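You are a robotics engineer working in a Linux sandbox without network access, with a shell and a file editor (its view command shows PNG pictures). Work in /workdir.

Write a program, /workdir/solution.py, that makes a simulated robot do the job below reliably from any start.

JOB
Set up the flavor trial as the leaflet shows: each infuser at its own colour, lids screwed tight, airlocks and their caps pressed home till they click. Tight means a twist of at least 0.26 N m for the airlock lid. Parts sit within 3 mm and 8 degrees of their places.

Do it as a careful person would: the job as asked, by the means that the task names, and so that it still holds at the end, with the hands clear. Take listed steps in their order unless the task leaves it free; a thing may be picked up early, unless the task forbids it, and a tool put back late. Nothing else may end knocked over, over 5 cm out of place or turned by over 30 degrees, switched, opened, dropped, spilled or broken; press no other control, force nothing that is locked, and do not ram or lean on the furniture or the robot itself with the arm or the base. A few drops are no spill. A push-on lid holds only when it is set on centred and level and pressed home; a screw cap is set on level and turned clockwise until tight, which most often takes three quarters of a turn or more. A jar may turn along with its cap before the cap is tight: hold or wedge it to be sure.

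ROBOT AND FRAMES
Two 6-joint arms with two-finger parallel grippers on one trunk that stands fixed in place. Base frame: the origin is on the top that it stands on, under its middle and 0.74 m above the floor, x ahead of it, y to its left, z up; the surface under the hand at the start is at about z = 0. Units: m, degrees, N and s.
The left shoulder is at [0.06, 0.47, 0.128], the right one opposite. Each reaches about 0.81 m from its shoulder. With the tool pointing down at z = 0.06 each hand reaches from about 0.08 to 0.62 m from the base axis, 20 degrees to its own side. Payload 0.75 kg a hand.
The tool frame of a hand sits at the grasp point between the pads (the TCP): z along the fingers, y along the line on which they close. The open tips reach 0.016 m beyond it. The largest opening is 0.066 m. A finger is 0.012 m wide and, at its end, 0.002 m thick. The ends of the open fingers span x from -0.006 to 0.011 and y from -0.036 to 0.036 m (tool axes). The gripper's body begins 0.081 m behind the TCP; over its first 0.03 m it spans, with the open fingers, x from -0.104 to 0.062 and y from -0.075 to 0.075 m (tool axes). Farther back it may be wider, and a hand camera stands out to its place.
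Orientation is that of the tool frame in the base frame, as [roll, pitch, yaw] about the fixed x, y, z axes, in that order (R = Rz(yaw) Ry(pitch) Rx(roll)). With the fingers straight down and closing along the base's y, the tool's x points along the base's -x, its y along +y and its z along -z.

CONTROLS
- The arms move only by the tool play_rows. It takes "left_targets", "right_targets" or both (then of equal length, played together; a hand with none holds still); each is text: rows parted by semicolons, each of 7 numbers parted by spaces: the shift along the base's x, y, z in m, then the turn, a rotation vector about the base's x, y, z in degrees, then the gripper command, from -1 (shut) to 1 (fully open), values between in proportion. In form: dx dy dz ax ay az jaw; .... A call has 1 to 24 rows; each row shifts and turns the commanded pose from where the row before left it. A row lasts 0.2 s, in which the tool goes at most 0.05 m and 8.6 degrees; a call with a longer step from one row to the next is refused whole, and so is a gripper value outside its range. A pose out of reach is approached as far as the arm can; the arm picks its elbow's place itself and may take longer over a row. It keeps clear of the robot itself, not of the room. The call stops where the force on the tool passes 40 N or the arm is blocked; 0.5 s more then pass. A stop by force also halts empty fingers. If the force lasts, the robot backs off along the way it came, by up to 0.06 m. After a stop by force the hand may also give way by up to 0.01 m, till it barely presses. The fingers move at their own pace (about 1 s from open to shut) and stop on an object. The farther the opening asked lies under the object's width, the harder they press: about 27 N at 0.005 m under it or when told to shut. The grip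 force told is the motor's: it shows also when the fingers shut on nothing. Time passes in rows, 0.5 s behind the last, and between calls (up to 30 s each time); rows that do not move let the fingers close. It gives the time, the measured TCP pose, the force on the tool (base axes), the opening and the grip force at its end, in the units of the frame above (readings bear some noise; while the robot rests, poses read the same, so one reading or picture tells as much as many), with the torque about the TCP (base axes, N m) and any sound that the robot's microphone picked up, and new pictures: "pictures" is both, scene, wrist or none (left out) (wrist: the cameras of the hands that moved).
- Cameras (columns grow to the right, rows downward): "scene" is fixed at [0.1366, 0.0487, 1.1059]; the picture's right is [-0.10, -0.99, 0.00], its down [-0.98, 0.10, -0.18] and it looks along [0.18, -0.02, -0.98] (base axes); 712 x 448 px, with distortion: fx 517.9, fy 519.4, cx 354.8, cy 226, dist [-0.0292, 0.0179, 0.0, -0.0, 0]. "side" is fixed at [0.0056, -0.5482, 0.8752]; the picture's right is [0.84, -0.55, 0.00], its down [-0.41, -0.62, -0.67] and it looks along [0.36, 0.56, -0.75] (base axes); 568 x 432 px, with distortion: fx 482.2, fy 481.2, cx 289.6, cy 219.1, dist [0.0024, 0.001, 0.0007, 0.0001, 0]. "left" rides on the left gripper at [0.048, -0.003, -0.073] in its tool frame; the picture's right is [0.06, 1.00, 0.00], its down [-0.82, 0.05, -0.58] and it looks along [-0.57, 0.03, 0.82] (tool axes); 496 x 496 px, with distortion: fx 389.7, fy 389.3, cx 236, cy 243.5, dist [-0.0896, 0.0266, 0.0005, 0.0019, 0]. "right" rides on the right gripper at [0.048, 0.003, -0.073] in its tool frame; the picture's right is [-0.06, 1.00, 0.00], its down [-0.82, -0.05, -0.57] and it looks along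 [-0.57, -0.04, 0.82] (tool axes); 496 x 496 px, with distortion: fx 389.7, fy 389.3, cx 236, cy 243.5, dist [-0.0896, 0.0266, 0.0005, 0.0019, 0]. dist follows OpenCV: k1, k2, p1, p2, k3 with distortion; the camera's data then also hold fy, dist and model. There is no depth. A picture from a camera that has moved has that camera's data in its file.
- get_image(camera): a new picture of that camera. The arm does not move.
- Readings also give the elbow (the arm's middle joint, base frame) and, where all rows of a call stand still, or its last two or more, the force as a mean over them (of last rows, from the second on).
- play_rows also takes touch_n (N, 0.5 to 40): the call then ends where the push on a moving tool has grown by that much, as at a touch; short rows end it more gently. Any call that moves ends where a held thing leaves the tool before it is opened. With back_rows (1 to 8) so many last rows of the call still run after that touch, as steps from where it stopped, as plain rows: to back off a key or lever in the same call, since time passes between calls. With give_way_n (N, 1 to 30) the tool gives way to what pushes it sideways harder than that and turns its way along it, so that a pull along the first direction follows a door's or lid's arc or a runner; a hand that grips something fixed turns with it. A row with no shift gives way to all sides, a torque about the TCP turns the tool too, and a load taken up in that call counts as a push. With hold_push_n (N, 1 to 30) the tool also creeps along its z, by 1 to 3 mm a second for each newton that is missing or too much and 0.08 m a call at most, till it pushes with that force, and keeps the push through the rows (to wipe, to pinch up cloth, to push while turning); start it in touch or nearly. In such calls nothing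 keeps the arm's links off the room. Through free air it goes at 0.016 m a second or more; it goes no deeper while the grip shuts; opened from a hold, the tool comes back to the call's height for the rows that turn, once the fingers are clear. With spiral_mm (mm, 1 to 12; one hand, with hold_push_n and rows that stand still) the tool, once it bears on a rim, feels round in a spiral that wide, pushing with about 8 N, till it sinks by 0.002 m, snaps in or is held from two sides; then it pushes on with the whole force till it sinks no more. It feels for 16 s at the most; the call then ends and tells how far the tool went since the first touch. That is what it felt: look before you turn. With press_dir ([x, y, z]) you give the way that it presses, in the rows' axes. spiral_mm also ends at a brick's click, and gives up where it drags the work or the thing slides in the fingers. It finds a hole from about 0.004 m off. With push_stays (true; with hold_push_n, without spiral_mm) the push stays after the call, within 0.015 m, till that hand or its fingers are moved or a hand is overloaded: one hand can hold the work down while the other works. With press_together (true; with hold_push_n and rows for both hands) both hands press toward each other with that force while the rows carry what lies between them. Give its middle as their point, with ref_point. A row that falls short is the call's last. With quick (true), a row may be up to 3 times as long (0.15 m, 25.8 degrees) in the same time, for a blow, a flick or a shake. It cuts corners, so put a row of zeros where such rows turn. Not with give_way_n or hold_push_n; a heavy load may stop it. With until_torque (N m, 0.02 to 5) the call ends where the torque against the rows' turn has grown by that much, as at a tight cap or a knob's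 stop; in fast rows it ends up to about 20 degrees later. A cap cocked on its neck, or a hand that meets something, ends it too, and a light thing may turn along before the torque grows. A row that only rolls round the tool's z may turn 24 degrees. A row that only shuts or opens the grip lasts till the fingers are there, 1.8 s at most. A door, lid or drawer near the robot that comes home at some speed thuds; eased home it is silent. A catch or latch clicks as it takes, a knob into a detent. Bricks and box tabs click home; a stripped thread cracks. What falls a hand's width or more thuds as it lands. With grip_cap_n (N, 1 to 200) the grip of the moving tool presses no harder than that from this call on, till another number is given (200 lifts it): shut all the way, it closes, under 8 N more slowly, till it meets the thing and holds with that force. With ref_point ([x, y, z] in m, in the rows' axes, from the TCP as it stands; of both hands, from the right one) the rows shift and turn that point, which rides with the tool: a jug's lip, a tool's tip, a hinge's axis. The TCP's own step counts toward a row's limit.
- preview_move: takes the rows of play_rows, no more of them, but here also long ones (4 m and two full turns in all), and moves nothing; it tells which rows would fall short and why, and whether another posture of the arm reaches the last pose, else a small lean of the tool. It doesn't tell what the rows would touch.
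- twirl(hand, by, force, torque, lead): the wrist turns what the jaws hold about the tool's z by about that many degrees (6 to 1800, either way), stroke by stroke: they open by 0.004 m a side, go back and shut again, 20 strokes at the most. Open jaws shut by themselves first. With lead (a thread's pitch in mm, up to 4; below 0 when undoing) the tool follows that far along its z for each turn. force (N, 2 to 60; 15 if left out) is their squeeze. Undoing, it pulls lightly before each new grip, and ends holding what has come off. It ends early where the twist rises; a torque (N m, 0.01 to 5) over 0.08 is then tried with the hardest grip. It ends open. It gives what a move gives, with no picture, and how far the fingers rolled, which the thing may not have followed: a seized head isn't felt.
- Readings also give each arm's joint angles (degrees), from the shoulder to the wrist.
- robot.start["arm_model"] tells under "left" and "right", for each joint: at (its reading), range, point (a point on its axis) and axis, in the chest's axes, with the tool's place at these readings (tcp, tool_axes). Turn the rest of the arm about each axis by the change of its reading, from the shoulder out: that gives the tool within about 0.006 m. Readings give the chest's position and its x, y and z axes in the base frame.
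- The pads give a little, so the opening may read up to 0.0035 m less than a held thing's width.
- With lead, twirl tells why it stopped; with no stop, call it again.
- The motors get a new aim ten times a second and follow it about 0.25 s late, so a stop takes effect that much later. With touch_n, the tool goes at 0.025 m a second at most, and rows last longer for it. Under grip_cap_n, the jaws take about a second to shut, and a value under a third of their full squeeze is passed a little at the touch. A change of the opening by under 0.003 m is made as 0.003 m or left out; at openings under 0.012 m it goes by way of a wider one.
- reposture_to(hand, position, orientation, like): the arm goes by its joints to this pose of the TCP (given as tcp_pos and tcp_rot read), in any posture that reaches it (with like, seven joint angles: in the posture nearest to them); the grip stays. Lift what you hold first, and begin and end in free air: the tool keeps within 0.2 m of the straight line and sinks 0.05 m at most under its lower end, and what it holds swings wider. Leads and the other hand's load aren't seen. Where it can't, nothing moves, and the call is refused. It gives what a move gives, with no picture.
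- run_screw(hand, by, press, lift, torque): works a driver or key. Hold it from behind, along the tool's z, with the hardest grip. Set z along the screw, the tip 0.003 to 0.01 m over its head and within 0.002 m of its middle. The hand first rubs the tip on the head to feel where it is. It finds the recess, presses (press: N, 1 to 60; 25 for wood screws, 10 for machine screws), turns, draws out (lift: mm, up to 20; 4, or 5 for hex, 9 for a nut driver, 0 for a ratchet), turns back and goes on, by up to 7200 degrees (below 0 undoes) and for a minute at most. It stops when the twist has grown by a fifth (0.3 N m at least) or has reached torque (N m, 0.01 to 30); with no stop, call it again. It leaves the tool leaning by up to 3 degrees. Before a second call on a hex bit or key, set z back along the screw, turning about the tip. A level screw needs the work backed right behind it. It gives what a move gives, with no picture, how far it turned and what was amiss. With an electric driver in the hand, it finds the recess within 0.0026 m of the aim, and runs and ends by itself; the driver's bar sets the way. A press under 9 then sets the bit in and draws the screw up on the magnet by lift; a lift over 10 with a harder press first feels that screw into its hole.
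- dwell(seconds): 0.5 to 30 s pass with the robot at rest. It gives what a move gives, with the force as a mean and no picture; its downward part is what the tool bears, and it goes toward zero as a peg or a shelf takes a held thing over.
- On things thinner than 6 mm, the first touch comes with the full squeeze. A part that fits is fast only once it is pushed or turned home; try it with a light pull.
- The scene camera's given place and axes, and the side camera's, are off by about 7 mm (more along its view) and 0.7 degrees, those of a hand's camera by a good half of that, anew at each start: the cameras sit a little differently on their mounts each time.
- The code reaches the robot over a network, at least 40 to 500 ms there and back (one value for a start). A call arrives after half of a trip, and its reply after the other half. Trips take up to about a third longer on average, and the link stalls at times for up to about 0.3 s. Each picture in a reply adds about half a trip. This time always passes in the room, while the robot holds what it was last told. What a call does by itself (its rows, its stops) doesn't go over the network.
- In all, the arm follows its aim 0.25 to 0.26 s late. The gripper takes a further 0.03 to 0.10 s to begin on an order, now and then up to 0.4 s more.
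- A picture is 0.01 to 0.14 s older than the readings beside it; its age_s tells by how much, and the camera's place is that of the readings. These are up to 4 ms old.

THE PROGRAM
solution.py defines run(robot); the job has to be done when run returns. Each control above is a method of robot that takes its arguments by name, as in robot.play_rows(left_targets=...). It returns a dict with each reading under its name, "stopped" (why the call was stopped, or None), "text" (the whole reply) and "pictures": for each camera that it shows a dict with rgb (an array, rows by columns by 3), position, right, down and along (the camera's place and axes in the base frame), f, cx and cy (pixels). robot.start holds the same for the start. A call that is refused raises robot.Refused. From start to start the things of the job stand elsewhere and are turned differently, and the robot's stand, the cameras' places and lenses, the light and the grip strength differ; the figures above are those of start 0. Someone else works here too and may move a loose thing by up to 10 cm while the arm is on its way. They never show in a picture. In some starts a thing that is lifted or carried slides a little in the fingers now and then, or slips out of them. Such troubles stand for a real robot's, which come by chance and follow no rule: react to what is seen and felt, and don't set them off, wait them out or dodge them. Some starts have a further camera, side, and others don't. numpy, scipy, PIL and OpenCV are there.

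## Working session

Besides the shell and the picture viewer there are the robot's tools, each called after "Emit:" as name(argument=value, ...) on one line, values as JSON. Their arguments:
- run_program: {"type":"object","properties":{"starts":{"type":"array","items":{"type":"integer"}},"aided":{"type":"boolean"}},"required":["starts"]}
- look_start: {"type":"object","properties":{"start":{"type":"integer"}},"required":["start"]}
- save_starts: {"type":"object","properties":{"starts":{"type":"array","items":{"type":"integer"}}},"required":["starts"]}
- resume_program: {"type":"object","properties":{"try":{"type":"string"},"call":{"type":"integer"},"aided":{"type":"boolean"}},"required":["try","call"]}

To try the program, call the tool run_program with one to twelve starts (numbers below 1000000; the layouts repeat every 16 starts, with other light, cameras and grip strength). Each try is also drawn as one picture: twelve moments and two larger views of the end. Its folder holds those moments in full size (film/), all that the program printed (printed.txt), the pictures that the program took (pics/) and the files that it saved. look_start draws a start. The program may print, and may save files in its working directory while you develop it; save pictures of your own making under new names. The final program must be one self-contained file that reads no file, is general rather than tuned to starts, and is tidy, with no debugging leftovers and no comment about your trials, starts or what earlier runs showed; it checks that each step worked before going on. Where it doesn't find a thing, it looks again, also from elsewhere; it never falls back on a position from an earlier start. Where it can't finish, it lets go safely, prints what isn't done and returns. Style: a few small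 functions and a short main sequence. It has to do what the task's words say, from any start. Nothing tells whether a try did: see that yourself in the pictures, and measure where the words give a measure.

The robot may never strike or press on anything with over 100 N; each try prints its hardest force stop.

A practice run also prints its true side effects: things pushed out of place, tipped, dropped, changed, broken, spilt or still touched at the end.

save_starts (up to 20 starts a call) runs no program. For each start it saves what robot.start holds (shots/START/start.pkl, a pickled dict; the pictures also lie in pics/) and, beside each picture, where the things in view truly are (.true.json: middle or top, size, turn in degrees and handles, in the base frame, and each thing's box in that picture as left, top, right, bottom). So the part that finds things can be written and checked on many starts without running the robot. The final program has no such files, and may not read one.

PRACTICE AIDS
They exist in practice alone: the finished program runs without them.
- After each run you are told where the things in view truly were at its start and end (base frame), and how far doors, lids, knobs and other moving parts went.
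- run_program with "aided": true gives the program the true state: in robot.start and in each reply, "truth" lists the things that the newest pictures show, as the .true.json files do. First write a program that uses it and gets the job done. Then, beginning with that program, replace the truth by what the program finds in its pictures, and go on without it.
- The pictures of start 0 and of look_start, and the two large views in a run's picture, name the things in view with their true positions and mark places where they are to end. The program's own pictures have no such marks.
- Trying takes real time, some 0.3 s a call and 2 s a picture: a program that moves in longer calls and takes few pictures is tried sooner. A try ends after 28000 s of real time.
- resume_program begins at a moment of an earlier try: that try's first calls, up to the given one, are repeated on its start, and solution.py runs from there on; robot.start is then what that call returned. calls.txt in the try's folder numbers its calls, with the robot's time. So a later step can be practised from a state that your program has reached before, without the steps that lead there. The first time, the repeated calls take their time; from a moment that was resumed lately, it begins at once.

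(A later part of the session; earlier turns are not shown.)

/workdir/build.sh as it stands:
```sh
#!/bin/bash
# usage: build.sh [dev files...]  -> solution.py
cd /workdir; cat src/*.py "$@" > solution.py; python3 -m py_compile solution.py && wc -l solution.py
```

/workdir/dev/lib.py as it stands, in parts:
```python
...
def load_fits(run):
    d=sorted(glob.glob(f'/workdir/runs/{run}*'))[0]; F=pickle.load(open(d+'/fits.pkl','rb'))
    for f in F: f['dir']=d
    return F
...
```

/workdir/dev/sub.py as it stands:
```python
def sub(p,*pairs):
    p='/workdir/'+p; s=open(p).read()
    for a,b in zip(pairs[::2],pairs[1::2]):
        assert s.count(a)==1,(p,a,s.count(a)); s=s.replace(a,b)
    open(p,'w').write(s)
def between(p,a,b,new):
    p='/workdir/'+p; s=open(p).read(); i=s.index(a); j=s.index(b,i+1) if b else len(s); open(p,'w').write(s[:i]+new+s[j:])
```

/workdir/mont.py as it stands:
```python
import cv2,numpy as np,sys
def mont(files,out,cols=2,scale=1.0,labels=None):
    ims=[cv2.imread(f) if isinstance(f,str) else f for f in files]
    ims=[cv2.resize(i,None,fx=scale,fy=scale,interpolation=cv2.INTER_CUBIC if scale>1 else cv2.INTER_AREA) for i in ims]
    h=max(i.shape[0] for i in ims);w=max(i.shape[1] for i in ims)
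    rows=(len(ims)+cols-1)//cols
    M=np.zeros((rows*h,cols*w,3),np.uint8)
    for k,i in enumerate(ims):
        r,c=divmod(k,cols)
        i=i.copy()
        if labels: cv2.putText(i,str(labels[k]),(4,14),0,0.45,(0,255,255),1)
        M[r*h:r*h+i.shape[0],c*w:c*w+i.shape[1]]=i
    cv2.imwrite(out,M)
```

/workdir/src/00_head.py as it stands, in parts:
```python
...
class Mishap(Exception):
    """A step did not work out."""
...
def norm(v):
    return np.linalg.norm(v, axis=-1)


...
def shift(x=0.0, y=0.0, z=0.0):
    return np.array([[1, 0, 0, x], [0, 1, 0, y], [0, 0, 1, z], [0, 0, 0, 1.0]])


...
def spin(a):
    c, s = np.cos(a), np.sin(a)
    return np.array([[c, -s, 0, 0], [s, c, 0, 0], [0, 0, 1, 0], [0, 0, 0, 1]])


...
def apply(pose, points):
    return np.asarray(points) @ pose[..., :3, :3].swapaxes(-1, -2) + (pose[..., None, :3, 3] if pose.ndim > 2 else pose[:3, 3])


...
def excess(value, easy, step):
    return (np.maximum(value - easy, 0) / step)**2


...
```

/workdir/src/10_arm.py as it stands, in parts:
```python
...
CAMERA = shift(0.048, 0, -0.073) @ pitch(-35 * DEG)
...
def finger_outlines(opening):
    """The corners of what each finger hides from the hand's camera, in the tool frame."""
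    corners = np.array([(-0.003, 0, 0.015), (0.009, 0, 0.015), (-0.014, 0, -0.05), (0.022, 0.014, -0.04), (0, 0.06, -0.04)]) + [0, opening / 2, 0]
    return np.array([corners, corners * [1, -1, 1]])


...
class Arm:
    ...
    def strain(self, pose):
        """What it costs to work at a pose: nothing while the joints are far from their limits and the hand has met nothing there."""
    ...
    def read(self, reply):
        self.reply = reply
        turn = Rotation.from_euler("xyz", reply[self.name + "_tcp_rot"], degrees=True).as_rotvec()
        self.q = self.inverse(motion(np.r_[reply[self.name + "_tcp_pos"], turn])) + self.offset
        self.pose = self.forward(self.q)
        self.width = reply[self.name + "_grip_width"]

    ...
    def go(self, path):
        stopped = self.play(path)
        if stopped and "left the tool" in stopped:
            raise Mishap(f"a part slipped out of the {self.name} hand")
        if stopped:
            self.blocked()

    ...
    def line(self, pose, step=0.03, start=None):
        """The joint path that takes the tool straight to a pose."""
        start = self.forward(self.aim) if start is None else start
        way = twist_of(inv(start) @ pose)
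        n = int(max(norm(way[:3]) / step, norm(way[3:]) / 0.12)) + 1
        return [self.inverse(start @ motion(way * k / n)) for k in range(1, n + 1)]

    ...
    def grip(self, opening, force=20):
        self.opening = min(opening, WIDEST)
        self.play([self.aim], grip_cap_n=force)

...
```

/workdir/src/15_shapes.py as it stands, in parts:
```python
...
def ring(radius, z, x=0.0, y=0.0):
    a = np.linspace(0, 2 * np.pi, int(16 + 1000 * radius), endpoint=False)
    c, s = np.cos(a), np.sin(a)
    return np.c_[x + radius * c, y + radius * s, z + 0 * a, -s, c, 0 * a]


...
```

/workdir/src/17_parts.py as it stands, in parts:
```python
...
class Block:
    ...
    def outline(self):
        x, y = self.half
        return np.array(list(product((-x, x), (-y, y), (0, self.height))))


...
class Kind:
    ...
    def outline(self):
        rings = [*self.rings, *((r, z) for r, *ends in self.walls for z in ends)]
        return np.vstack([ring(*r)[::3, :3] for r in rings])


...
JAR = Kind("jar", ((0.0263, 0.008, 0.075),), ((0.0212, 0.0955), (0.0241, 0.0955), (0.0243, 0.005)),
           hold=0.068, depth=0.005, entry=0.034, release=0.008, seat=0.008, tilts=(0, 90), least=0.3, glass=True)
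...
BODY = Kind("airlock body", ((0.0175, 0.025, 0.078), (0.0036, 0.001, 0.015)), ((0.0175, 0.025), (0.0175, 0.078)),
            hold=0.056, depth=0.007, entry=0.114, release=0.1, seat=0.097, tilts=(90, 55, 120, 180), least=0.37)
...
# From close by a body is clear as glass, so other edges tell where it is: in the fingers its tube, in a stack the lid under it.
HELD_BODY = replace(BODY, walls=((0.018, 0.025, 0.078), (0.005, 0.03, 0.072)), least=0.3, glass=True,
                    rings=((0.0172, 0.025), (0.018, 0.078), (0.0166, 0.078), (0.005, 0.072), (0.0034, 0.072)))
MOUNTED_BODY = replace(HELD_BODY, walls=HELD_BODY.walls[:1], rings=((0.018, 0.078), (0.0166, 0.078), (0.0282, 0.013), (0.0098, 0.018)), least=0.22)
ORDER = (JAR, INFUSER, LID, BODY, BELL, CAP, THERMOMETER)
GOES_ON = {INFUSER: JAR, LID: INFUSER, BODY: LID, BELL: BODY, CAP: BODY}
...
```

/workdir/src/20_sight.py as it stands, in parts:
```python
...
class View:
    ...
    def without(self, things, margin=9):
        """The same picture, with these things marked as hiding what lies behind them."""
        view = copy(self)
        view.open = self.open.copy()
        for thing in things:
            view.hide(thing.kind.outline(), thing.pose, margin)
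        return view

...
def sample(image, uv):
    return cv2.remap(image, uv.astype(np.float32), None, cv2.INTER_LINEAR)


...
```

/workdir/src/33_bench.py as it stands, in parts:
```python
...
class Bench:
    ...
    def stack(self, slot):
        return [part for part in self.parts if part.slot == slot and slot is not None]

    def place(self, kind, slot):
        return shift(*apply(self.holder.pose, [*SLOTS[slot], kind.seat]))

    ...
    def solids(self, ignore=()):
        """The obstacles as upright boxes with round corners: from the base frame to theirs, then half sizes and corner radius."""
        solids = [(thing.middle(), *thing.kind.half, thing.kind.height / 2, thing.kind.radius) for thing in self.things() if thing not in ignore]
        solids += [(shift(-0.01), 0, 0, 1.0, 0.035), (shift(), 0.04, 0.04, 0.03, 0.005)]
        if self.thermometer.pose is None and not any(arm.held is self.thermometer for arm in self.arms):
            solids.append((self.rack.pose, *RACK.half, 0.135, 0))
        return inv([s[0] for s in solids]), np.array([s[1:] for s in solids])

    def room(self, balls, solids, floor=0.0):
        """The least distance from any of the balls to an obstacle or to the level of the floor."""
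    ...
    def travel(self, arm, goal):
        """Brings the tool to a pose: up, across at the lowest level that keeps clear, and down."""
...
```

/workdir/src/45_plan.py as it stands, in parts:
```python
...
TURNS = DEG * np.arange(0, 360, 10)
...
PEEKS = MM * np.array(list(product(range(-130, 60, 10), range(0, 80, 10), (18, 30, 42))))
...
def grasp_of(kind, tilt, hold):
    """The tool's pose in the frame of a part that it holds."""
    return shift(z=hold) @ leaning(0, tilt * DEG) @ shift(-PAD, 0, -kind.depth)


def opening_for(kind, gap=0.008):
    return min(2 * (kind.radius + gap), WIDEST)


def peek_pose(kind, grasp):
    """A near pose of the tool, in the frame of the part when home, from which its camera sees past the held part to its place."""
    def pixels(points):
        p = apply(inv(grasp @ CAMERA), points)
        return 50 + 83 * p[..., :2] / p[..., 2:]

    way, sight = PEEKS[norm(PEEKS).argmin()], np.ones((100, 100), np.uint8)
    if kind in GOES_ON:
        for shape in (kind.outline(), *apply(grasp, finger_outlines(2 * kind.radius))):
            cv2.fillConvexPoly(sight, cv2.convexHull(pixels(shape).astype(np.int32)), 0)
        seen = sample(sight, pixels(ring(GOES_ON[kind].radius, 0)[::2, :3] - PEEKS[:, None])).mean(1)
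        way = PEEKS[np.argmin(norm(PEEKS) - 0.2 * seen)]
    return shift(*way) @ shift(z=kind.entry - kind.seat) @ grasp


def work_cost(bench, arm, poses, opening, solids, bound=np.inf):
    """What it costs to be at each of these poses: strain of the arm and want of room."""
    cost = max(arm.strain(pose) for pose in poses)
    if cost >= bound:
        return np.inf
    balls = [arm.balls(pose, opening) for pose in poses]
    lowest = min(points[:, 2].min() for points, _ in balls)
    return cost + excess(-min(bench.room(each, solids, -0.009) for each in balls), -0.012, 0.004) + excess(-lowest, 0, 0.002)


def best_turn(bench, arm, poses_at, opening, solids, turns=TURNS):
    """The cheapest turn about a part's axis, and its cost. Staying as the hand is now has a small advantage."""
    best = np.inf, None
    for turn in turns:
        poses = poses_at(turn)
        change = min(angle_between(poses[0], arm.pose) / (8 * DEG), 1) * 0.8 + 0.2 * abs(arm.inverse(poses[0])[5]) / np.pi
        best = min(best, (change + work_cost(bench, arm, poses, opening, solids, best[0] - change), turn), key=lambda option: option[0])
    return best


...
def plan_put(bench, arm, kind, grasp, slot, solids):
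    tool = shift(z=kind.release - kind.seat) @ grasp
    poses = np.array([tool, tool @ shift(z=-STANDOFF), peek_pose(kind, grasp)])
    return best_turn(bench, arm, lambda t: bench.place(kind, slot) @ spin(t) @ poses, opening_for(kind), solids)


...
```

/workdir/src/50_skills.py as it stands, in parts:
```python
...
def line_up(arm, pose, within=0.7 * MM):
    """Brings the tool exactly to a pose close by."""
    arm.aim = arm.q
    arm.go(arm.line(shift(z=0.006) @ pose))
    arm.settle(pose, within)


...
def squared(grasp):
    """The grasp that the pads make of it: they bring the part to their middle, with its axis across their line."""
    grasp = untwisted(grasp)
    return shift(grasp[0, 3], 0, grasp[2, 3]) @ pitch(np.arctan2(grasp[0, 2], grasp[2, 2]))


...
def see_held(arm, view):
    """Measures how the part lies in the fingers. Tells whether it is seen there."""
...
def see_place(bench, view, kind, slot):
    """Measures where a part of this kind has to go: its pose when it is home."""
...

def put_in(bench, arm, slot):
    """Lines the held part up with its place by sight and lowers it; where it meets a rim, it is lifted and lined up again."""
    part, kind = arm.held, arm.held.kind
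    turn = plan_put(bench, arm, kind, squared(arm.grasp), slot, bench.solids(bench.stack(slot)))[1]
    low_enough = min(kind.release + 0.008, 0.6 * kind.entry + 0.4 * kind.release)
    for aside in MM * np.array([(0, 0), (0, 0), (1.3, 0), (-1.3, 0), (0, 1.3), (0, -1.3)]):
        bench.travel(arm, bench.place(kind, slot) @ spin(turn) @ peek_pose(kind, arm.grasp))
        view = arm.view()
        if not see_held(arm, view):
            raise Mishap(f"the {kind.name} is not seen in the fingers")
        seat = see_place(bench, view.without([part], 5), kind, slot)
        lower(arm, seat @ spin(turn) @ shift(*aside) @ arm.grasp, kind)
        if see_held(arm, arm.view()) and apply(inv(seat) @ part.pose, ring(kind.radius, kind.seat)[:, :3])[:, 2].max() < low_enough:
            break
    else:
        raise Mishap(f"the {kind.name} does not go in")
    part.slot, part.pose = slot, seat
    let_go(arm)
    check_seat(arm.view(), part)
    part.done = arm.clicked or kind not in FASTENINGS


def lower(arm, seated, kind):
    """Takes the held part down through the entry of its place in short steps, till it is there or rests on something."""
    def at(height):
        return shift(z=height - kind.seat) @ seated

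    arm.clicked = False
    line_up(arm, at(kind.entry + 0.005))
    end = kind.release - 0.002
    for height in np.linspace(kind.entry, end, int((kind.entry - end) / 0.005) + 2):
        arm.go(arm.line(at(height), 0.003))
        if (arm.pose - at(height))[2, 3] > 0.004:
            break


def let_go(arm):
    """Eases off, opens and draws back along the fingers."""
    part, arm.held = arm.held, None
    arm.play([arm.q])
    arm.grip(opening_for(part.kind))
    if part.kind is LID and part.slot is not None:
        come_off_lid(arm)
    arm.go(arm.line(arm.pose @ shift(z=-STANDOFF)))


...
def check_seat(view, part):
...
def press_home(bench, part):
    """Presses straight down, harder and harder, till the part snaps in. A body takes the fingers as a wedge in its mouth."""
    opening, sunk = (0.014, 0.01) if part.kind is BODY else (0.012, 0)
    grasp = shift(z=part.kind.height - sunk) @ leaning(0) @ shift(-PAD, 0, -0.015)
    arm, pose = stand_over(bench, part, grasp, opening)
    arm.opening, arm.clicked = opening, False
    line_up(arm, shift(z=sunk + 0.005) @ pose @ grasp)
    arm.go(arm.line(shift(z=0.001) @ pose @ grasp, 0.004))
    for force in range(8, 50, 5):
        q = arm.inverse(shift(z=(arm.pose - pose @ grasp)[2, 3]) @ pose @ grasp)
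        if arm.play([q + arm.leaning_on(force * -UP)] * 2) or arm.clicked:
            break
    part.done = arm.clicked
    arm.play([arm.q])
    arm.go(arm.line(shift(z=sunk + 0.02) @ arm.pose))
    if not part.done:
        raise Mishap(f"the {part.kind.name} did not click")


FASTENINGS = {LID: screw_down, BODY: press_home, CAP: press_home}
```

```bash
cd /workdir && for s in 48 52 53 60; do echo "== $s"; awk '/=== advance/{c=$4} c=="lid" && (/lower ->/||/see_held/||/MISHAP/||/see_place lid/||/see_place infuser/)' runs/040_start$s/dev.txt | cut -c1-170 | head -30; done
```

```text
== 48
[274]   fit see_held lid 0.59/0.91 moved [ 0.2 -0.2 -0.1] tilt 0.0 | err [ 1.2 -0.9  1.4] tilt 0
[274]   fit see_place infuser 0.70/0.73 moved [-1.  -0.6 -0.1] tilt 0.5 | err [ 2.  -0.3  0. ] tilt 0
[283] lower -> None s(-0.5,0.7,2.6) s(1.0,-0.3,1.2) s(0.4,0.4,3.3) s(0.2,-0.8,-0.2) 106(-0.3,-0.2,-0.8|3) 103(-0.0,0.2,-0.3|4) 100(-0.4,0.3,0.2|7) 96(-0.4,0.3,3.6|12)
[284]   fit see_held lid 0.63/0.91 moved [ 0.  -0.1 -0.1] tilt 0.3 | err [ 1.6 -0.3  1.5] tilt 0
[359]   fit see_held lid 0.68/0.84 moved [0.2 0.1 0.2] tilt 0.9 | err [0.2 0.2 0.9] tilt 0
[359]   fit see_place infuser 0.59/0.66 moved [-1.7  0.9 -0.3] tilt 0.6 | err [ 0.6  0.5 -0.3] tilt 0
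[366] lower -> None s(-1.1,1.9,-1.7) s(1.3,-0.5,-3.0) s(0.1,-0.7,2.2) s(0.0,1.0,4.2) 106(-2.2,0.3,2.2|3) 103(-1.6,1.5,4.7|7)
[367]   fit see_held lid 0.69/0.84 moved [ 0.1 -0.   0. ] tilt 0.4 | err [0.8 0.3 1.5] tilt 1
[370]   fit see_held lid 0.70/0.84 moved [0.1 0.  0. ] tilt 0.6 | err [ 1.1 -0.3  1.7] tilt 0
[370]   fit see_place infuser 0.59/0.71 moved [-1.4  0.7 -0. ] tilt 0.8 | err [ 1.9  0.4 -0. ] tilt 0
[377] lower -> None s(-1.8,1.4,-0.5) s(0.5,0.0,-0.3) 106(-0.5,-0.7,-1.5|3) 103(0.0,0.2,0.3|5) 100(0.2,-0.6,0.1|6) 96(0.3,0.6,3.8|8)
[378]   fit see_held lid 0.69/0.84 moved [ 0.1 -0.1  0. ] tilt 1.4 | err [0.9 0.  1.8] tilt 1
[465]   fit see_held lid 0.69/0.85 moved [ 0.1  0.  -0.2] tilt 0.8
[465]   fit see_place infuser 0.61/0.61 moved [-0.4  0.1  0.2] tilt 1.5 | err [2.3 1.  0.2] tilt 0
[473] lower -> None s(-2.0,0.8,2.6) s(-1.6,-1.2,-8.1) s(1.2,-0.0,-0.3) s(1.0,1.6,-1.3) 106(-0.1,2.1,-0.6|3) 103(0.2,2.8,3.3|5) 100(0.2,2.8,6.8|7)
[474]   fit see_held lid 0.72/0.85 moved [0.1 0.1 0.1] tilt 1.9
[477]   fit see_held lid 0.69/0.85 moved [ 0.1  0.  -0. ] tilt 0.3
[477]   fit see_place infuser 0.63/0.46 moved [-1.8 -1.1  0.5] tilt 0.9 | err [ 0.8 -0.2  0.5] tilt 0
[485] lower -> None s(-1.5,-0.3,0.1) s(1.6,-0.3,7.3) s(0.1,-1.3,0.6) s(0.2,-0.4,5.9) 106(-0.9,-0.3,2.7|3) 103(-1.3,-0.5,2.8|3) 100(-1.0,-0.4,4.0|3)
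[486]   fit see_held lid 0.68/0.85 moved [ 0.1 -0.   0. ] tilt 0.4
[489]   fit see_held lid 0.69/0.85 moved [ 0.1 -0.1  0. ] tilt 0.4
[489]   fit see_place infuser 0.56/0.45 moved [-0.8 -0.5  0.5] tilt 1.0 | err [0.9 0.4 0.5] tilt 0
[497] lower -> None s(4.2,0.6,-4.9) s(-2.8,-0.1,10.6) s(-1.0,0.2,5.7) s(1.4,1.6,5.3) 106(0.2,1.1,2.3|4) 103(0.2,2.0,3.2|6) 100(0.5,2.5,4.3|6)
[498]   fit see_held lid 0.62/0.83 moved [0.2 0.4 0.1] tilt 6.1
[501]   fit see_held lid 0.58/0.83 moved [ 0.1 -0.1  0. ] tilt 0.1
[501]   fit see_place infuser 0.72/0.77 moved [-1.2  0.2  1.4] tilt 0.4 | err [0.5 0.2 1.4] tilt 0
[509] lower -> None s(-1.5,1.0,0.6) s(-0.3,-1.2,-1.3) s(0.1,-0.9,-1.8) s(0.3,1.1,1.9) 106(-0.2,0.9,1.3|4) 103(-0.0,1.7,2.4|4) 100(0.3,2.4,6.4|7)
[510]   fit see_held lid 0.59/0.83 moved [ 0.1 -0.1 -0. ] tilt 0.8
[513]   fit see_held lid 0.58/0.83 moved [ 0.1  0.1 -0. ] tilt 0.8
[513]   fit see_place infuser 0.70/0.71 moved [-2.9 -0.1 -0.2] tilt 0.3 | err [-1.2 -0.1 -0.2] tilt 0
== 52
[285]   fit see_held lid 0.54/0.88 moved [ 0.3 -0.4 -0.1] tilt 0.4 | err [ 2.3  1.8 -0.5] tilt 0
[285]   fit see_place infuser 0.56/0.73 moved [-0.9 -0.4 -0.5] tilt 0.1 | err [ 2.   1.3 -0.7] tilt 0
[294] lower -> None s(-3.7,0.8,0.1) s(-0.4,0.1,6.1) s(1.0,-0.6,2.3) s(-0.6,0.4,2.5) 106(-0.7,0.7,0.2|4) 103(-0.4,1.3,2.8|7) 100(0.5,1.4,3.3|5) 96(1.2,0.8,4.8|10)
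[295]   fit see_held lid 0.56/0.85 moved [0.7 0.1 0.5] tilt 6.9 | err [2.6 1.6 0.6] tilt 7
[298]   fit see_held lid 0.60/0.87 moved [-0.7 -1.   0.3] tilt 8.7 | err [2.2 1.5 0.4] tilt 10
[298]   fit see_place infuser 0.08/0.63 moved [ 0.1 -1.6 -0.2] tilt 0.4
[298] !!! MISHAP the infuser is not seen in its place
[300] !!! MISHAP the right hand has met something
[302] !!! MISHAP the right hand has met something
[305]   fit see_held lid 0.08/0.80 moved [0.4 3.6 2.4] tilt 5.2
[305]   fit see_held lid 0.08/0.79 moved [ 0.4  8.1 -1.5] tilt 2.6
[308] !!! MISHAP the right hand has met something
[311]   fit see_held lid 0.05/0.83 moved [ 1.   3.4 -1.4] tilt 0.7
[311]   fit see_held lid 0.09/0.82 moved [ 1.9  9.7 -7.7] tilt 7.1
[314] !!! MISHAP the right hand has met something
[317]   fit see_held lid 0.11/0.82 moved [-1.2  4.   0.6] tilt 1.4
[317]   fit see_held lid 0.14/0.86 moved [-1.2  4.6 -3.2] tilt 4.9
[321] !!! MISHAP the right hand has met something
[324]   fit see_held lid 0.08/0.88 moved [-0.1  0.4  1. ] tilt 2.3
[324]   fit see_held lid 0.14/0.91 moved [ -0.9   2.5 -11.6] tilt 18.4
[327] !!! MISHAP the right hand has met something
[330]   fit see_held lid 0.08/0.87 moved [-0.1  1.2 -1.3] tilt 1.5
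[330]   fit see_held lid 0.12/0.86 moved [-1.7  5.3 -3.6] tilt 6.7
[333] !!! MISHAP the right hand has met something
== 53
[298]   fit see_held lid 0.52/0.92 moved [-0.1  0.3 -0.1] tilt 0.7
[298]   fit see_place infuser 0.71/0.70 moved [ 0.4  0.2 -0. ] tilt 0.3 | err [-7.5 -1.1  0.4] tilt 0
[306] lower -> None s(0.4,-0.3,3.4) s(0.3,0.7,1.4) s(-0.1,0.3,-0.9) 106(-1.2,-0.0,-1.5|2) 103(-0.9,0.4,1.5|6) 100(-0.7,1.2,1.3|5) 96(-0.4,1.1,2.5|11)
[307]   fit see_held lid 0.55/0.92 moved [ 0.4 -0.2 -0. ] tilt 0.4
[384]   fit see_held lid 0.63/0.85 moved [-0.1  0.1 -0.1] tilt 0.9 | err [-8.1  1.3  0.9] tilt 0
[384]   fit see_place infuser 0.55/0.88 moved [0.8 0.1 0.5] tilt 0.6 | err [-8.3  0.7  0.5] tilt 0
[393] lower -> None s(-2.6,-1.3,-5.1) s(2.9,0.5,-0.1) s(0.5,-0.8,2.3) s(0.9,0.4,1.1) 106(0.8,0.9,3.0|4) 103(0.2,0.2,0.2|3) 100(0.1,1.0,1.0|5) 96(-0.3,1.9,2.9|9)
[394]   fit see_held lid 0.61/0.85 moved [-0.   0.2  0.3] tilt 2.2 | err [-8.2  0.8  0.7] tilt 2
[479]   fit see_held lid 0.65/0.82 moved [ 0.2  0.8 -0.4] tilt 0.5 | err [-9.  -0.7  1.1] tilt 0
[479]   fit see_place infuser 0.53/0.70 moved [ 0.1 -1.2  0.3] tilt 0.4 | err [-8.2 -0.5  0.3] tilt 0
[484] lower -> None s(-0.3,0.0,0.1) 106(-0.9,0.7,0.6|4) 103(-0.6,1.6,2.8|6) 100(-0.5,1.8,4.7|7)
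[485]   fit see_held lid 0.63/0.82 moved [-0.1  0.2  0.3] tilt 2.9 | err [-8.7 -0.6  1.8] tilt 3
[488]   fit see_held lid 0.60/0.82 moved [-0.1 -0.   0. ] tilt 0.3 | err [-8.5 -1.1  1.7] tilt 0
[488]   fit see_place infuser 0.61/0.81 moved [-0.  -1.6  0.5] tilt 0.3 | err [-8.3 -1.   0.5] tilt 0
[497] lower -> None s(-0.1,0.8,-0.9) s(1.3,0.0,-0.5) s(-1.4,0.2,-1.3) s(-0.8,-0.3,-2.5) 106(-0.9,-0.6,-2.7|4) 103(-1.1,-0.2,0.1|1) 100(-0.8,0.1,3.5|5) 96(-0.4,1.2,7.2|6)
[498]   fit see_held lid 0.59/0.82 moved [-0.1  0.   0. ] tilt 0.7 | err [-8.8 -0.9  1.7] tilt 1
[501]   fit see_held lid 0.61/0.82 moved [-0.1 -0.  -0.1] tilt 0.9 | err [-9.3 -1.2  2.9] tilt 1
[501]   fit see_place infuser 0.02/0.80 moved [ 3.9 -2.1 -0. ] tilt 2.7
[501] !!! MISHAP the infuser is not seen in its place
[504]   fit see_held lid 0.16/0.81 moved [-0.1  1.1 -0.7] tilt 0.6
[504]   fit see_held lid 0.24/0.72 moved [ 0.7 -3.7  3.6] tilt 14.5
[518] !!! MISHAP the lid is not where it was
[550] !!! MISHAP the lid is not where it was
[622] !!! MISHAP the lid is not found
[636] !!! MISHAP the left hand has met something
[646] !!! MISHAP the lid is not where it was
[663] !!! MISHAP the lid is not where it was
[678] !!! MISHAP the lid is not where it was
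== 60
[323]   fit see_held lid 0.63/0.92 moved [ 1.6 -0.4  0.1] tilt 0.2
[323]   fit see_place infuser 0.68/0.79 moved [-2.2 -0.5  1.4] tilt 0.3 | err [-0.3  0.1  1.4] tilt 0
[331] lower -> None s(3.3,-1.8,2.0) s(-1.2,1.8,4.0) s(0.3,-0.5,-3.0) s(-0.4,-0.0,-1.2) 106(-0.5,0.3,3.5|2) 103(-0.2,1.0,3.9|3) 100(0.5,1.0,4.7|8)
[332]   fit see_held lid 0.64/0.92 moved [-0.4 -0.3  0.3] tilt 4.1
[335]   fit see_held lid 0.67/0.91 moved [ 0.1 -0.3  0.2] tilt 0.7
[335]   fit see_place infuser 0.66/0.87 moved [-2.  -0.1  1.5] tilt 0.4 | err [-0.2 -0.5  1.5] tilt 0
[344] lower -> None s(3.7,-3.4,1.3) s(-2.0,0.1,1.4) s(0.5,0.2,4.1) s(-0.9,-0.4,0.5) 106(-0.6,0.2,0.1|3) 103(-0.5,-0.0,-0.0|4) 100(-0.5,0.3,1.6|6) 96(-0.2,0.4,5.1|12)
[345]   fit see_held lid 0.63/0.91 moved [-0.2 -0.2  0.1] tilt 6.4
[348]   fit see_held lid 0.55/0.91 moved [-0.2 -0.2 -0.1] tilt 0.5
[348]   fit see_place infuser 0.69/0.74 moved [-1.6  0.5  1.3] tilt 0.2 | err [ 0.9 -0.5  2.2] tilt 0
[357] lower -> None s(3.2,-2.7,0.1) s(-0.8,0.4,4.3) s(0.8,0.1,4.0) s(-0.1,-0.3,2.4) 106(-0.3,-0.8,1.1|3) 103(-0.4,-0.9,-0.3|4) 100(-0.3,-0.7,3.0|4) 96(-0.0,-0.4,4.7|7)
[358]   fit see_held lid 0.50/0.88 moved [-0.3 -0.2 -0.1] tilt 7.5
[361]   fit see_held lid 0.52/0.89 moved [ 0.  -0.3  0. ] tilt 0.6
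[361]   fit see_place infuser 0.71/0.60 moved [-2.3  0.5  1.8] tilt 0.1 | err [-0.9  0.5  1.8] tilt 0
[367] lower -> None s(3.4,-1.5,-0.4) s(2.3,-1.5,-0.1) s(2.1,-0.5,2.3) s(1.5,0.3,4.2) 106(1.3,-0.8,6.2|5)
[368]   fit see_held lid 0.49/0.85 moved [-0.3 -0.1  0.3] tilt 6.6
[371]   fit see_held lid 0.61/0.86 moved [ 0.4 -0.4 -0.9] tilt 3.0
[371]   fit see_place infuser 0.23/0.93 moved [-0.8  3.9 -0.2] tilt 2.7 | err [ 3.8 -3.4 -2.3] tilt 6
[371] !!! MISHAP the infuser is not seen in its place
[374]   fit see_held lid 0.68/0.86 moved [-0.4  0.1 -0. ] tilt 0.6
[396]   fit see_held lid 0.68/0.91 moved [ 0.1 -0.5  0.3] tilt 0.6 | err [ 0.3 -0.2  2.8] tilt 0
[396]   fit see_place infuser 0.63/0.91 moved [-6.5  7.4  1.8] tilt 5.3 | err [-0.6  0.6  0.8] tilt 6
[401] !!! MISHAP the right hand has met something
[405]   fit see_held lid 0.32/0.90 moved [-2.4  0.5  0.6] tilt 2.0 | err [-1.2 -1.1  0.8] tilt 20
[405]   fit see_held lid 0.66/0.90 moved [-0.1 -0.4  0.2] tilt 20.3 | err [ 1.  -2.   0.4] tilt 20
[428]   fit see_held lid 0.68/0.91 moved [ 0.1 -0.5  0.2] tilt 0.9 | err [ 0.9 -0.   3.2] tilt 0
[428]   fit see_place infuser 0.60/0.93 moved [-9.5  6.3  2. ] tilt 6.5 | err [-0.2  0.8  1. ] tilt 7
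[432] !!! MISHAP the right hand has met something
[436]   fit see_held lid 0.27/0.91 moved [-3.7  0.6  0.4] tilt 1.5 | err [-1.  -1.8  0.6] tilt 23
[436]   fit see_held lid 0.63/0.87 moved [-1.6 -0.1  0.2] tilt 23.2 | err [ 1.1 -2.5  0.4] tilt 23
```

```bash
cd /workdir && cat > /tmp/e1.py <<'EOF'
exec(open('/workdir/dev/sub.py').read())
sub('src/17_parts.py',
"""HELD_BODY = replace(BODY, walls=((0.018, 0.025, 0.078), (0.005, 0.03, 0.072)), least=0.3, glass=True,
                    rings=""",
"""HELD_BODY = replace(BODY, walls=((0.018, 0.025, 0.078), (0.0166, 0.027, 0.078), (0.005, 0.03, 0.072), (0.0038, 0.001, 0.013)),
                    least=0.25, glass=True, rings=""")
between('src/45_plan.py','def peek_pose','def best_turn','''def peek_pose(kind, grasp):
    """A near pose of the tool, in the frame of the part when home, from which its camera sees past the held part to its place."""
    def pixels(points):
        p = apply(inv(grasp @ CAMERA), points)
        return 50 + 83 * p[..., :2] / p[..., 2:]

    sight = np.ones((100, 100), np.uint8)
    for shape in (kind.outline(), *apply(grasp, finger_outlines(2 * kind.radius))):
        cv2.fillConvexPoly(sight, cv2.convexHull(pixels(shape).astype(np.int32)), 0)
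    seen = sample(sight, pixels(ring(GOES_ON.get(kind, JAR).radius, 0)[::2, :3] - PEEKS[:, None])).mean(1)
    return shift(*PEEKS[np.argmin(norm(PEEKS) - 0.2 * seen)]) @ shift(z=kind.entry - kind.seat) @ grasp


def work_cost(bench, arm, poses, opening, solids, bound=np.inf, load=None):
    """What it costs to be at each of these poses, at the last one with a load: strain of the arm and want of room."""
    cost = max(arm.strain(pose) for pose in poses)
    if cost >= bound:
        return np.inf
    balls = [arm.balls(pose, opening) for pose in poses[:-1]] + [arm.balls(poses[-1], opening, load)]
    lowest = min(points[:, 2].min() for points, _ in balls)
    return cost + excess(-min(bench.room(each, solids, -0.009) for each in balls), -0.012, 0.004) + excess(-lowest, 0, 0.002)


''')
sub('src/45_plan.py',"def best_turn(bench, arm, poses_at, opening, solids, turns=TURNS):","def best_turn(bench, arm, poses_at, opening, solids, turns=TURNS, load=None):",
"best = min(best, (change + work_cost(bench, arm, poses, opening, solids, best[0] - change), turn), key=lambda option: option[0])",
"cost = change + work_cost(bench, arm, poses, opening, solids, best[0] - change, load)\n        best = (cost, turn) if cost < best[0] else best",
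"return best_turn(bench, arm, lambda t: bench.place(kind, slot) @ spin(t) @ poses, opening_for(kind), solids)",
"place, load = bench.place(kind, slot), apply(inv(grasp), kind.outline())\n    return best_turn(bench, arm, lambda t: place @ spin(t) @ poses, opening_for(kind), solids, load=load)")
between('src/50_skills.py','def put_in','def let_go','''def put_in(bench, arm, slot):
    """Lines the held part up with its place by sight, lowers it into it and lets go."""
    part, kind = arm.held, arm.held.kind
    turn = plan_put(bench, arm, kind, squared(arm.grasp), slot, bench.solids(bench.stack(slot)))[1]
    if turn is None:
        raise Mishap(f"the {kind.name}'s place is out of reach")
    bench.travel(arm, bench.place(kind, slot) @ spin(turn) @ peek_pose(kind, arm.grasp))
    view = arm.view()
    if not see_held(arm, view):
        raise Mishap(f"the {kind.name} is not seen in the fingers")
    seat = see_place(bench, view.without([part], 5), kind, slot)
    feel_in(arm, seat @ spin(turn))
    part.slot, part.pose = slot, seat
    let_go(arm)
    check_seat(arm.view(), part)
    part.done = arm.clicked or kind not in FASTENINGS


def feel_in(arm, seat):
    """Lowers the held part till it is seen to be in. Where it meets a rim, it hops on along a spiral."""
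    kind = arm.held.kind
    low_enough = min(kind.release + 0.008, 0.75 * kind.entry + 0.25 * kind.release)
    for k in range(18):
        aside = (0.0005 + 0.009 * kind.hold) * np.sqrt(k)
        grasp, seated = arm.grasp, seat @ shift(aside * np.cos(2.4 * k), aside * np.sin(2.4 * k)) @ arm.grasp
        lower(arm, seated, kind)
        if see_held(arm, arm.view()) and apply(inv(seat) @ arm.held.pose, ring(kind.radius, kind.seat)[:, :3])[:, 2].max() < low_enough:
            return
        arm.aim, arm.grasp = arm.q, grasp
        arm.go(arm.line(shift(z=kind.entry + 0.009 - kind.seat) @ seated))
        see_held(arm, arm.view())
    raise Mishap(f"the {kind.name} does not go in")


def lower(arm, seated, kind):
    """Takes the held part down through the entry of its place in short steps, till it is there or rests on something."""
    def at(height):
        return shift(z=height - kind.seat) @ seated

    arm.clicked, height, free_lag = False, kind.entry + 0.005, np.inf
    line_up(arm, at(height))
    while True:
        lag = (arm.pose - at(height))[2, 3]
        free_lag = np.clip(lag, 0, free_lag)
        if height + lag < kind.release + 0.001 or lag > free_lag + 0.004:
            return
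        height -= 0.0035
        arm.go(arm.line(at(height), 0.003))


''')
sub('src/50_skills.py',
'''till the part snaps in. A body takes the fingers as a wedge in its mouth."""
    opening, sunk = (0.014, 0.01) if part.kind is BODY else (0.012, 0)''',
'''till the part snaps in. A body is pressed on the tube in its mouth."""
    opening, sunk = (0.0, 0.006) if part.kind is BODY else (0.012, 0)''',
"""    arm.opening, arm.clicked = opening, False
    line_up(""","""    arm.grip(opening)
    arm.clicked = False
    line_up(""")
EOF
python3 /tmp/e1.py && cat > /tmp/t.py <<'EOF'
exec(open('/workdir/dev/lib.py').read())
for k in ORDER:
    print(k.name,[(t,(( peek_pose(k,grasp_of(k,t,k.hold))@inv(grasp_of(k,t,k.hold)))[:3,3]*1000-[0,0,(k.entry-k.seat)*1000]).round().astype(int).tolist()) for t in (0,-24,24,-42,-70)])
E=[]
for d in sorted(glob.glob('runs/040_*')):
    for f in load_fits(d[5:]):
        if f['kind']=='airlock body' and f['who']=='examine' and f['truth'] and f['match']>.37:
            e=apply(f['pose'],[0,0,.039])-f['truth']['centre']
            if norm(e)<.02: E.append((d[-2:],f['n'],(e@f['pose'][:3,2]*1000).round(1),round(e[2]*1000,1),round(f['match'],2)))
print(E)
EOF
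python3 /tmp/t.py
```

```text
jar [(0, [0, 70, 30]), (-24, [50, 70, 30]), (24, [-30, 70, 18]), (-42, [-60, 20, 18]), (-70, [-20, 40, 42])]
infuser [(0, [0, 60, 42]), (-24, [40, 60, 30]), (24, [-30, 60, 42]), (-42, [-60, 0, 30]), (-70, [-20, 0, 18])]
lid [(0, [-90, 10, 18]), (-24, [-70, 0, 18]), (24, [-10, 50, 42]), (-42, [-60, 0, 42]), (-70, [-30, 10, 18])]
airlock body [(0, [0, 50, 30]), (-24, [30, 60, 18]), (24, [-30, 60, 18]), (-42, [-50, 0, 18]), (-70, [-20, 0, 42])]
airlock bell [(0, [10, 30, 18]), (-24, [30, 10, 18]), (24, [0, 30, 18]), (-42, [-30, 0, 30]), (-70, [-20, 0, 30])]
airlock cap [(0, [10, 40, 30]), (-24, [-50, 0, 18]), (24, [0, 40, 18]), (-42, [-40, 10, 18]), (-70, [-30, 10, 18])]
thermometer [(0, [0, 40, 18]), (-24, [40, 0, 18]), (24, [-50, 50, 18]), (-42, [50, 70, 18]), (-70, [-20, 10, 42])]
[('48', 65, np.float64(2.4), np.float64(-1.4), np.float64(0.46)), ('48', 68, np.float64(3.7), np.float64(-3.4), np.float64(0.52)), ('48', 603, np.float64(-0.4), np.float64(-1.0), np.float64(0.46)), ('48', 607, np.float64(2.8), np.float64(3.0), np.float64(0.53)), ('48', 642, np.float64(3.4), np.float64(0.7), np.float64(0.5)), ('48', 647, np.float64(7.2), np.float64(1.1), np.float64(0.53)), ('49', 66, np.float64(1.5), np.float64(-2.7), np.float64(0.46)), ('49', 75, np.float64(1.3), np.float64(-1.7), np.float64(0.59)), ('49', 600, np.float64(2.3), np.float64(-0.1), np.float64(0.54)), ('49', 603, np.float64(3.0), np.float64(1.0), np.float64(0.52)), ('49', 645, np.float64(2.2), np.float64(0.7), np.float64(0.54)), ('49', 650, np.float64(2.4), np.float64(0.8), np.float64(0.57)), ('49', 661, np.float64(-1.0), np.float64(1.0), np.float64(0.46)), ('49', 665, np.float64(-1.1), np.float64(0.9), np.float64(0.43)), ('49', 686, np.float64(-2.4), np.float64(0.9), np.float64(0.49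)), ('49', 689, np.float64(-2.9), np.float64(0.9), np.float64(0.47)), ('52', 68, np.float64(6.2), np.float64(-0.8), np.float64(0.64)), ('52', 74, np.float64(1.9), np.float64(-0.7), np.float64(0.56)), ('53', 73, np.float64(2.4), np.float64(0.6), np.float64(0.48)), ('53', 76, np.float64(1.6), np.float64(1.0), np.float64(0.56)), ('54', 64, np.float64(3.1), np.float64(-4.3), np.float64(0.63)), ('54', 70, np.float64(2.7), np.float64(-1.9), np.float64(0.54)), ('57', 65, np.float64(-0.3), np.float64(-3.2), np.float64(0.5)), ('57', 75, np.float64(-0.1), np.float64(-0.5), np.float64(0.68)), ('57', 635, np.float64(2.7), np.float64(0.7), np.float64(0.55)), ('57', 639, np.float64(2.6), np.float64(0.3), np.float64(0.58)), ('57', 680, np.float64(1.0), np.float64(1.7), np.float64(0.53)), ('57', 686, np.float64(1.3), np.float64(1.6), np.float64(0.56)), ('58', 70, np.float64(3.3), np.float64(-0.6), np.float64(0.58)), ('58', 73, np.float64(2.9), np.float64(-0.4), np.float64(0.63)), ('58', 620, np.float64(0.9), np.float64(-0.7), np.float64(0.57)), ('58', 624, np.float64(0.7), np.float64(-0.7), np.float64(0.6)), ('58', 712, np.float64(7.3), np.float64(2.0), np.float64(0.59)), ('58', 716, np.float64(7.2), np.float64(2.3), np.float64(0.6)), ('58', 788, np.float64(3.4), np.float64(0.8), np.float64(0.56)), ('58', 791, np.float64(1.8), np.float64(3.1), np.float64(0.57)), ('58', 810, np.float64(2.6), np.float64(1.0), np.float64(0.55)), ('58', 814, np.float64(6.5), np.float64(2.2), np.float64(0.63)), ('60', 64, np.float64(1.2), np.float64(-3.7), np.float64(0.63)), ('60', 77, np.float64(-0.5), np.float64(-4.2), np.float64(0.54))]
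```

```bash
cd /workdir && tail -qn1 runs/040_*/dev.txt; cat dev/cfg.json; ./build.sh dev/log.py; df -h /workdir | tail -1; du -sh runs; free -m
```

```text
[975] END t 1708 real 2062 cpu 82 mem 435
[968] END t 1577 real 1863 cpu 116 mem 438
[336] END t 586 real 752 cpu 66 mem 444
[681] END t 1138 real 1312 cpu 113 mem 446
[832] END t 1247 real 1422 cpu 108 mem 449
[996] END t 1538 real 2007 cpu 107 mem 451
[1116] END t 1741 real 2102 cpu 158 mem 434
[596] END t 963 real 1144 cpu 98 mem 450
{"mishaps":10}
1514 solution.py
/dev/vda        252G  4.5G   77G   6% /
3.0G	runs
               total        used        free      shared  buff/cache   available
Mem:            3984         378        3445          13         400        3606
Swap:              0           0           0
```

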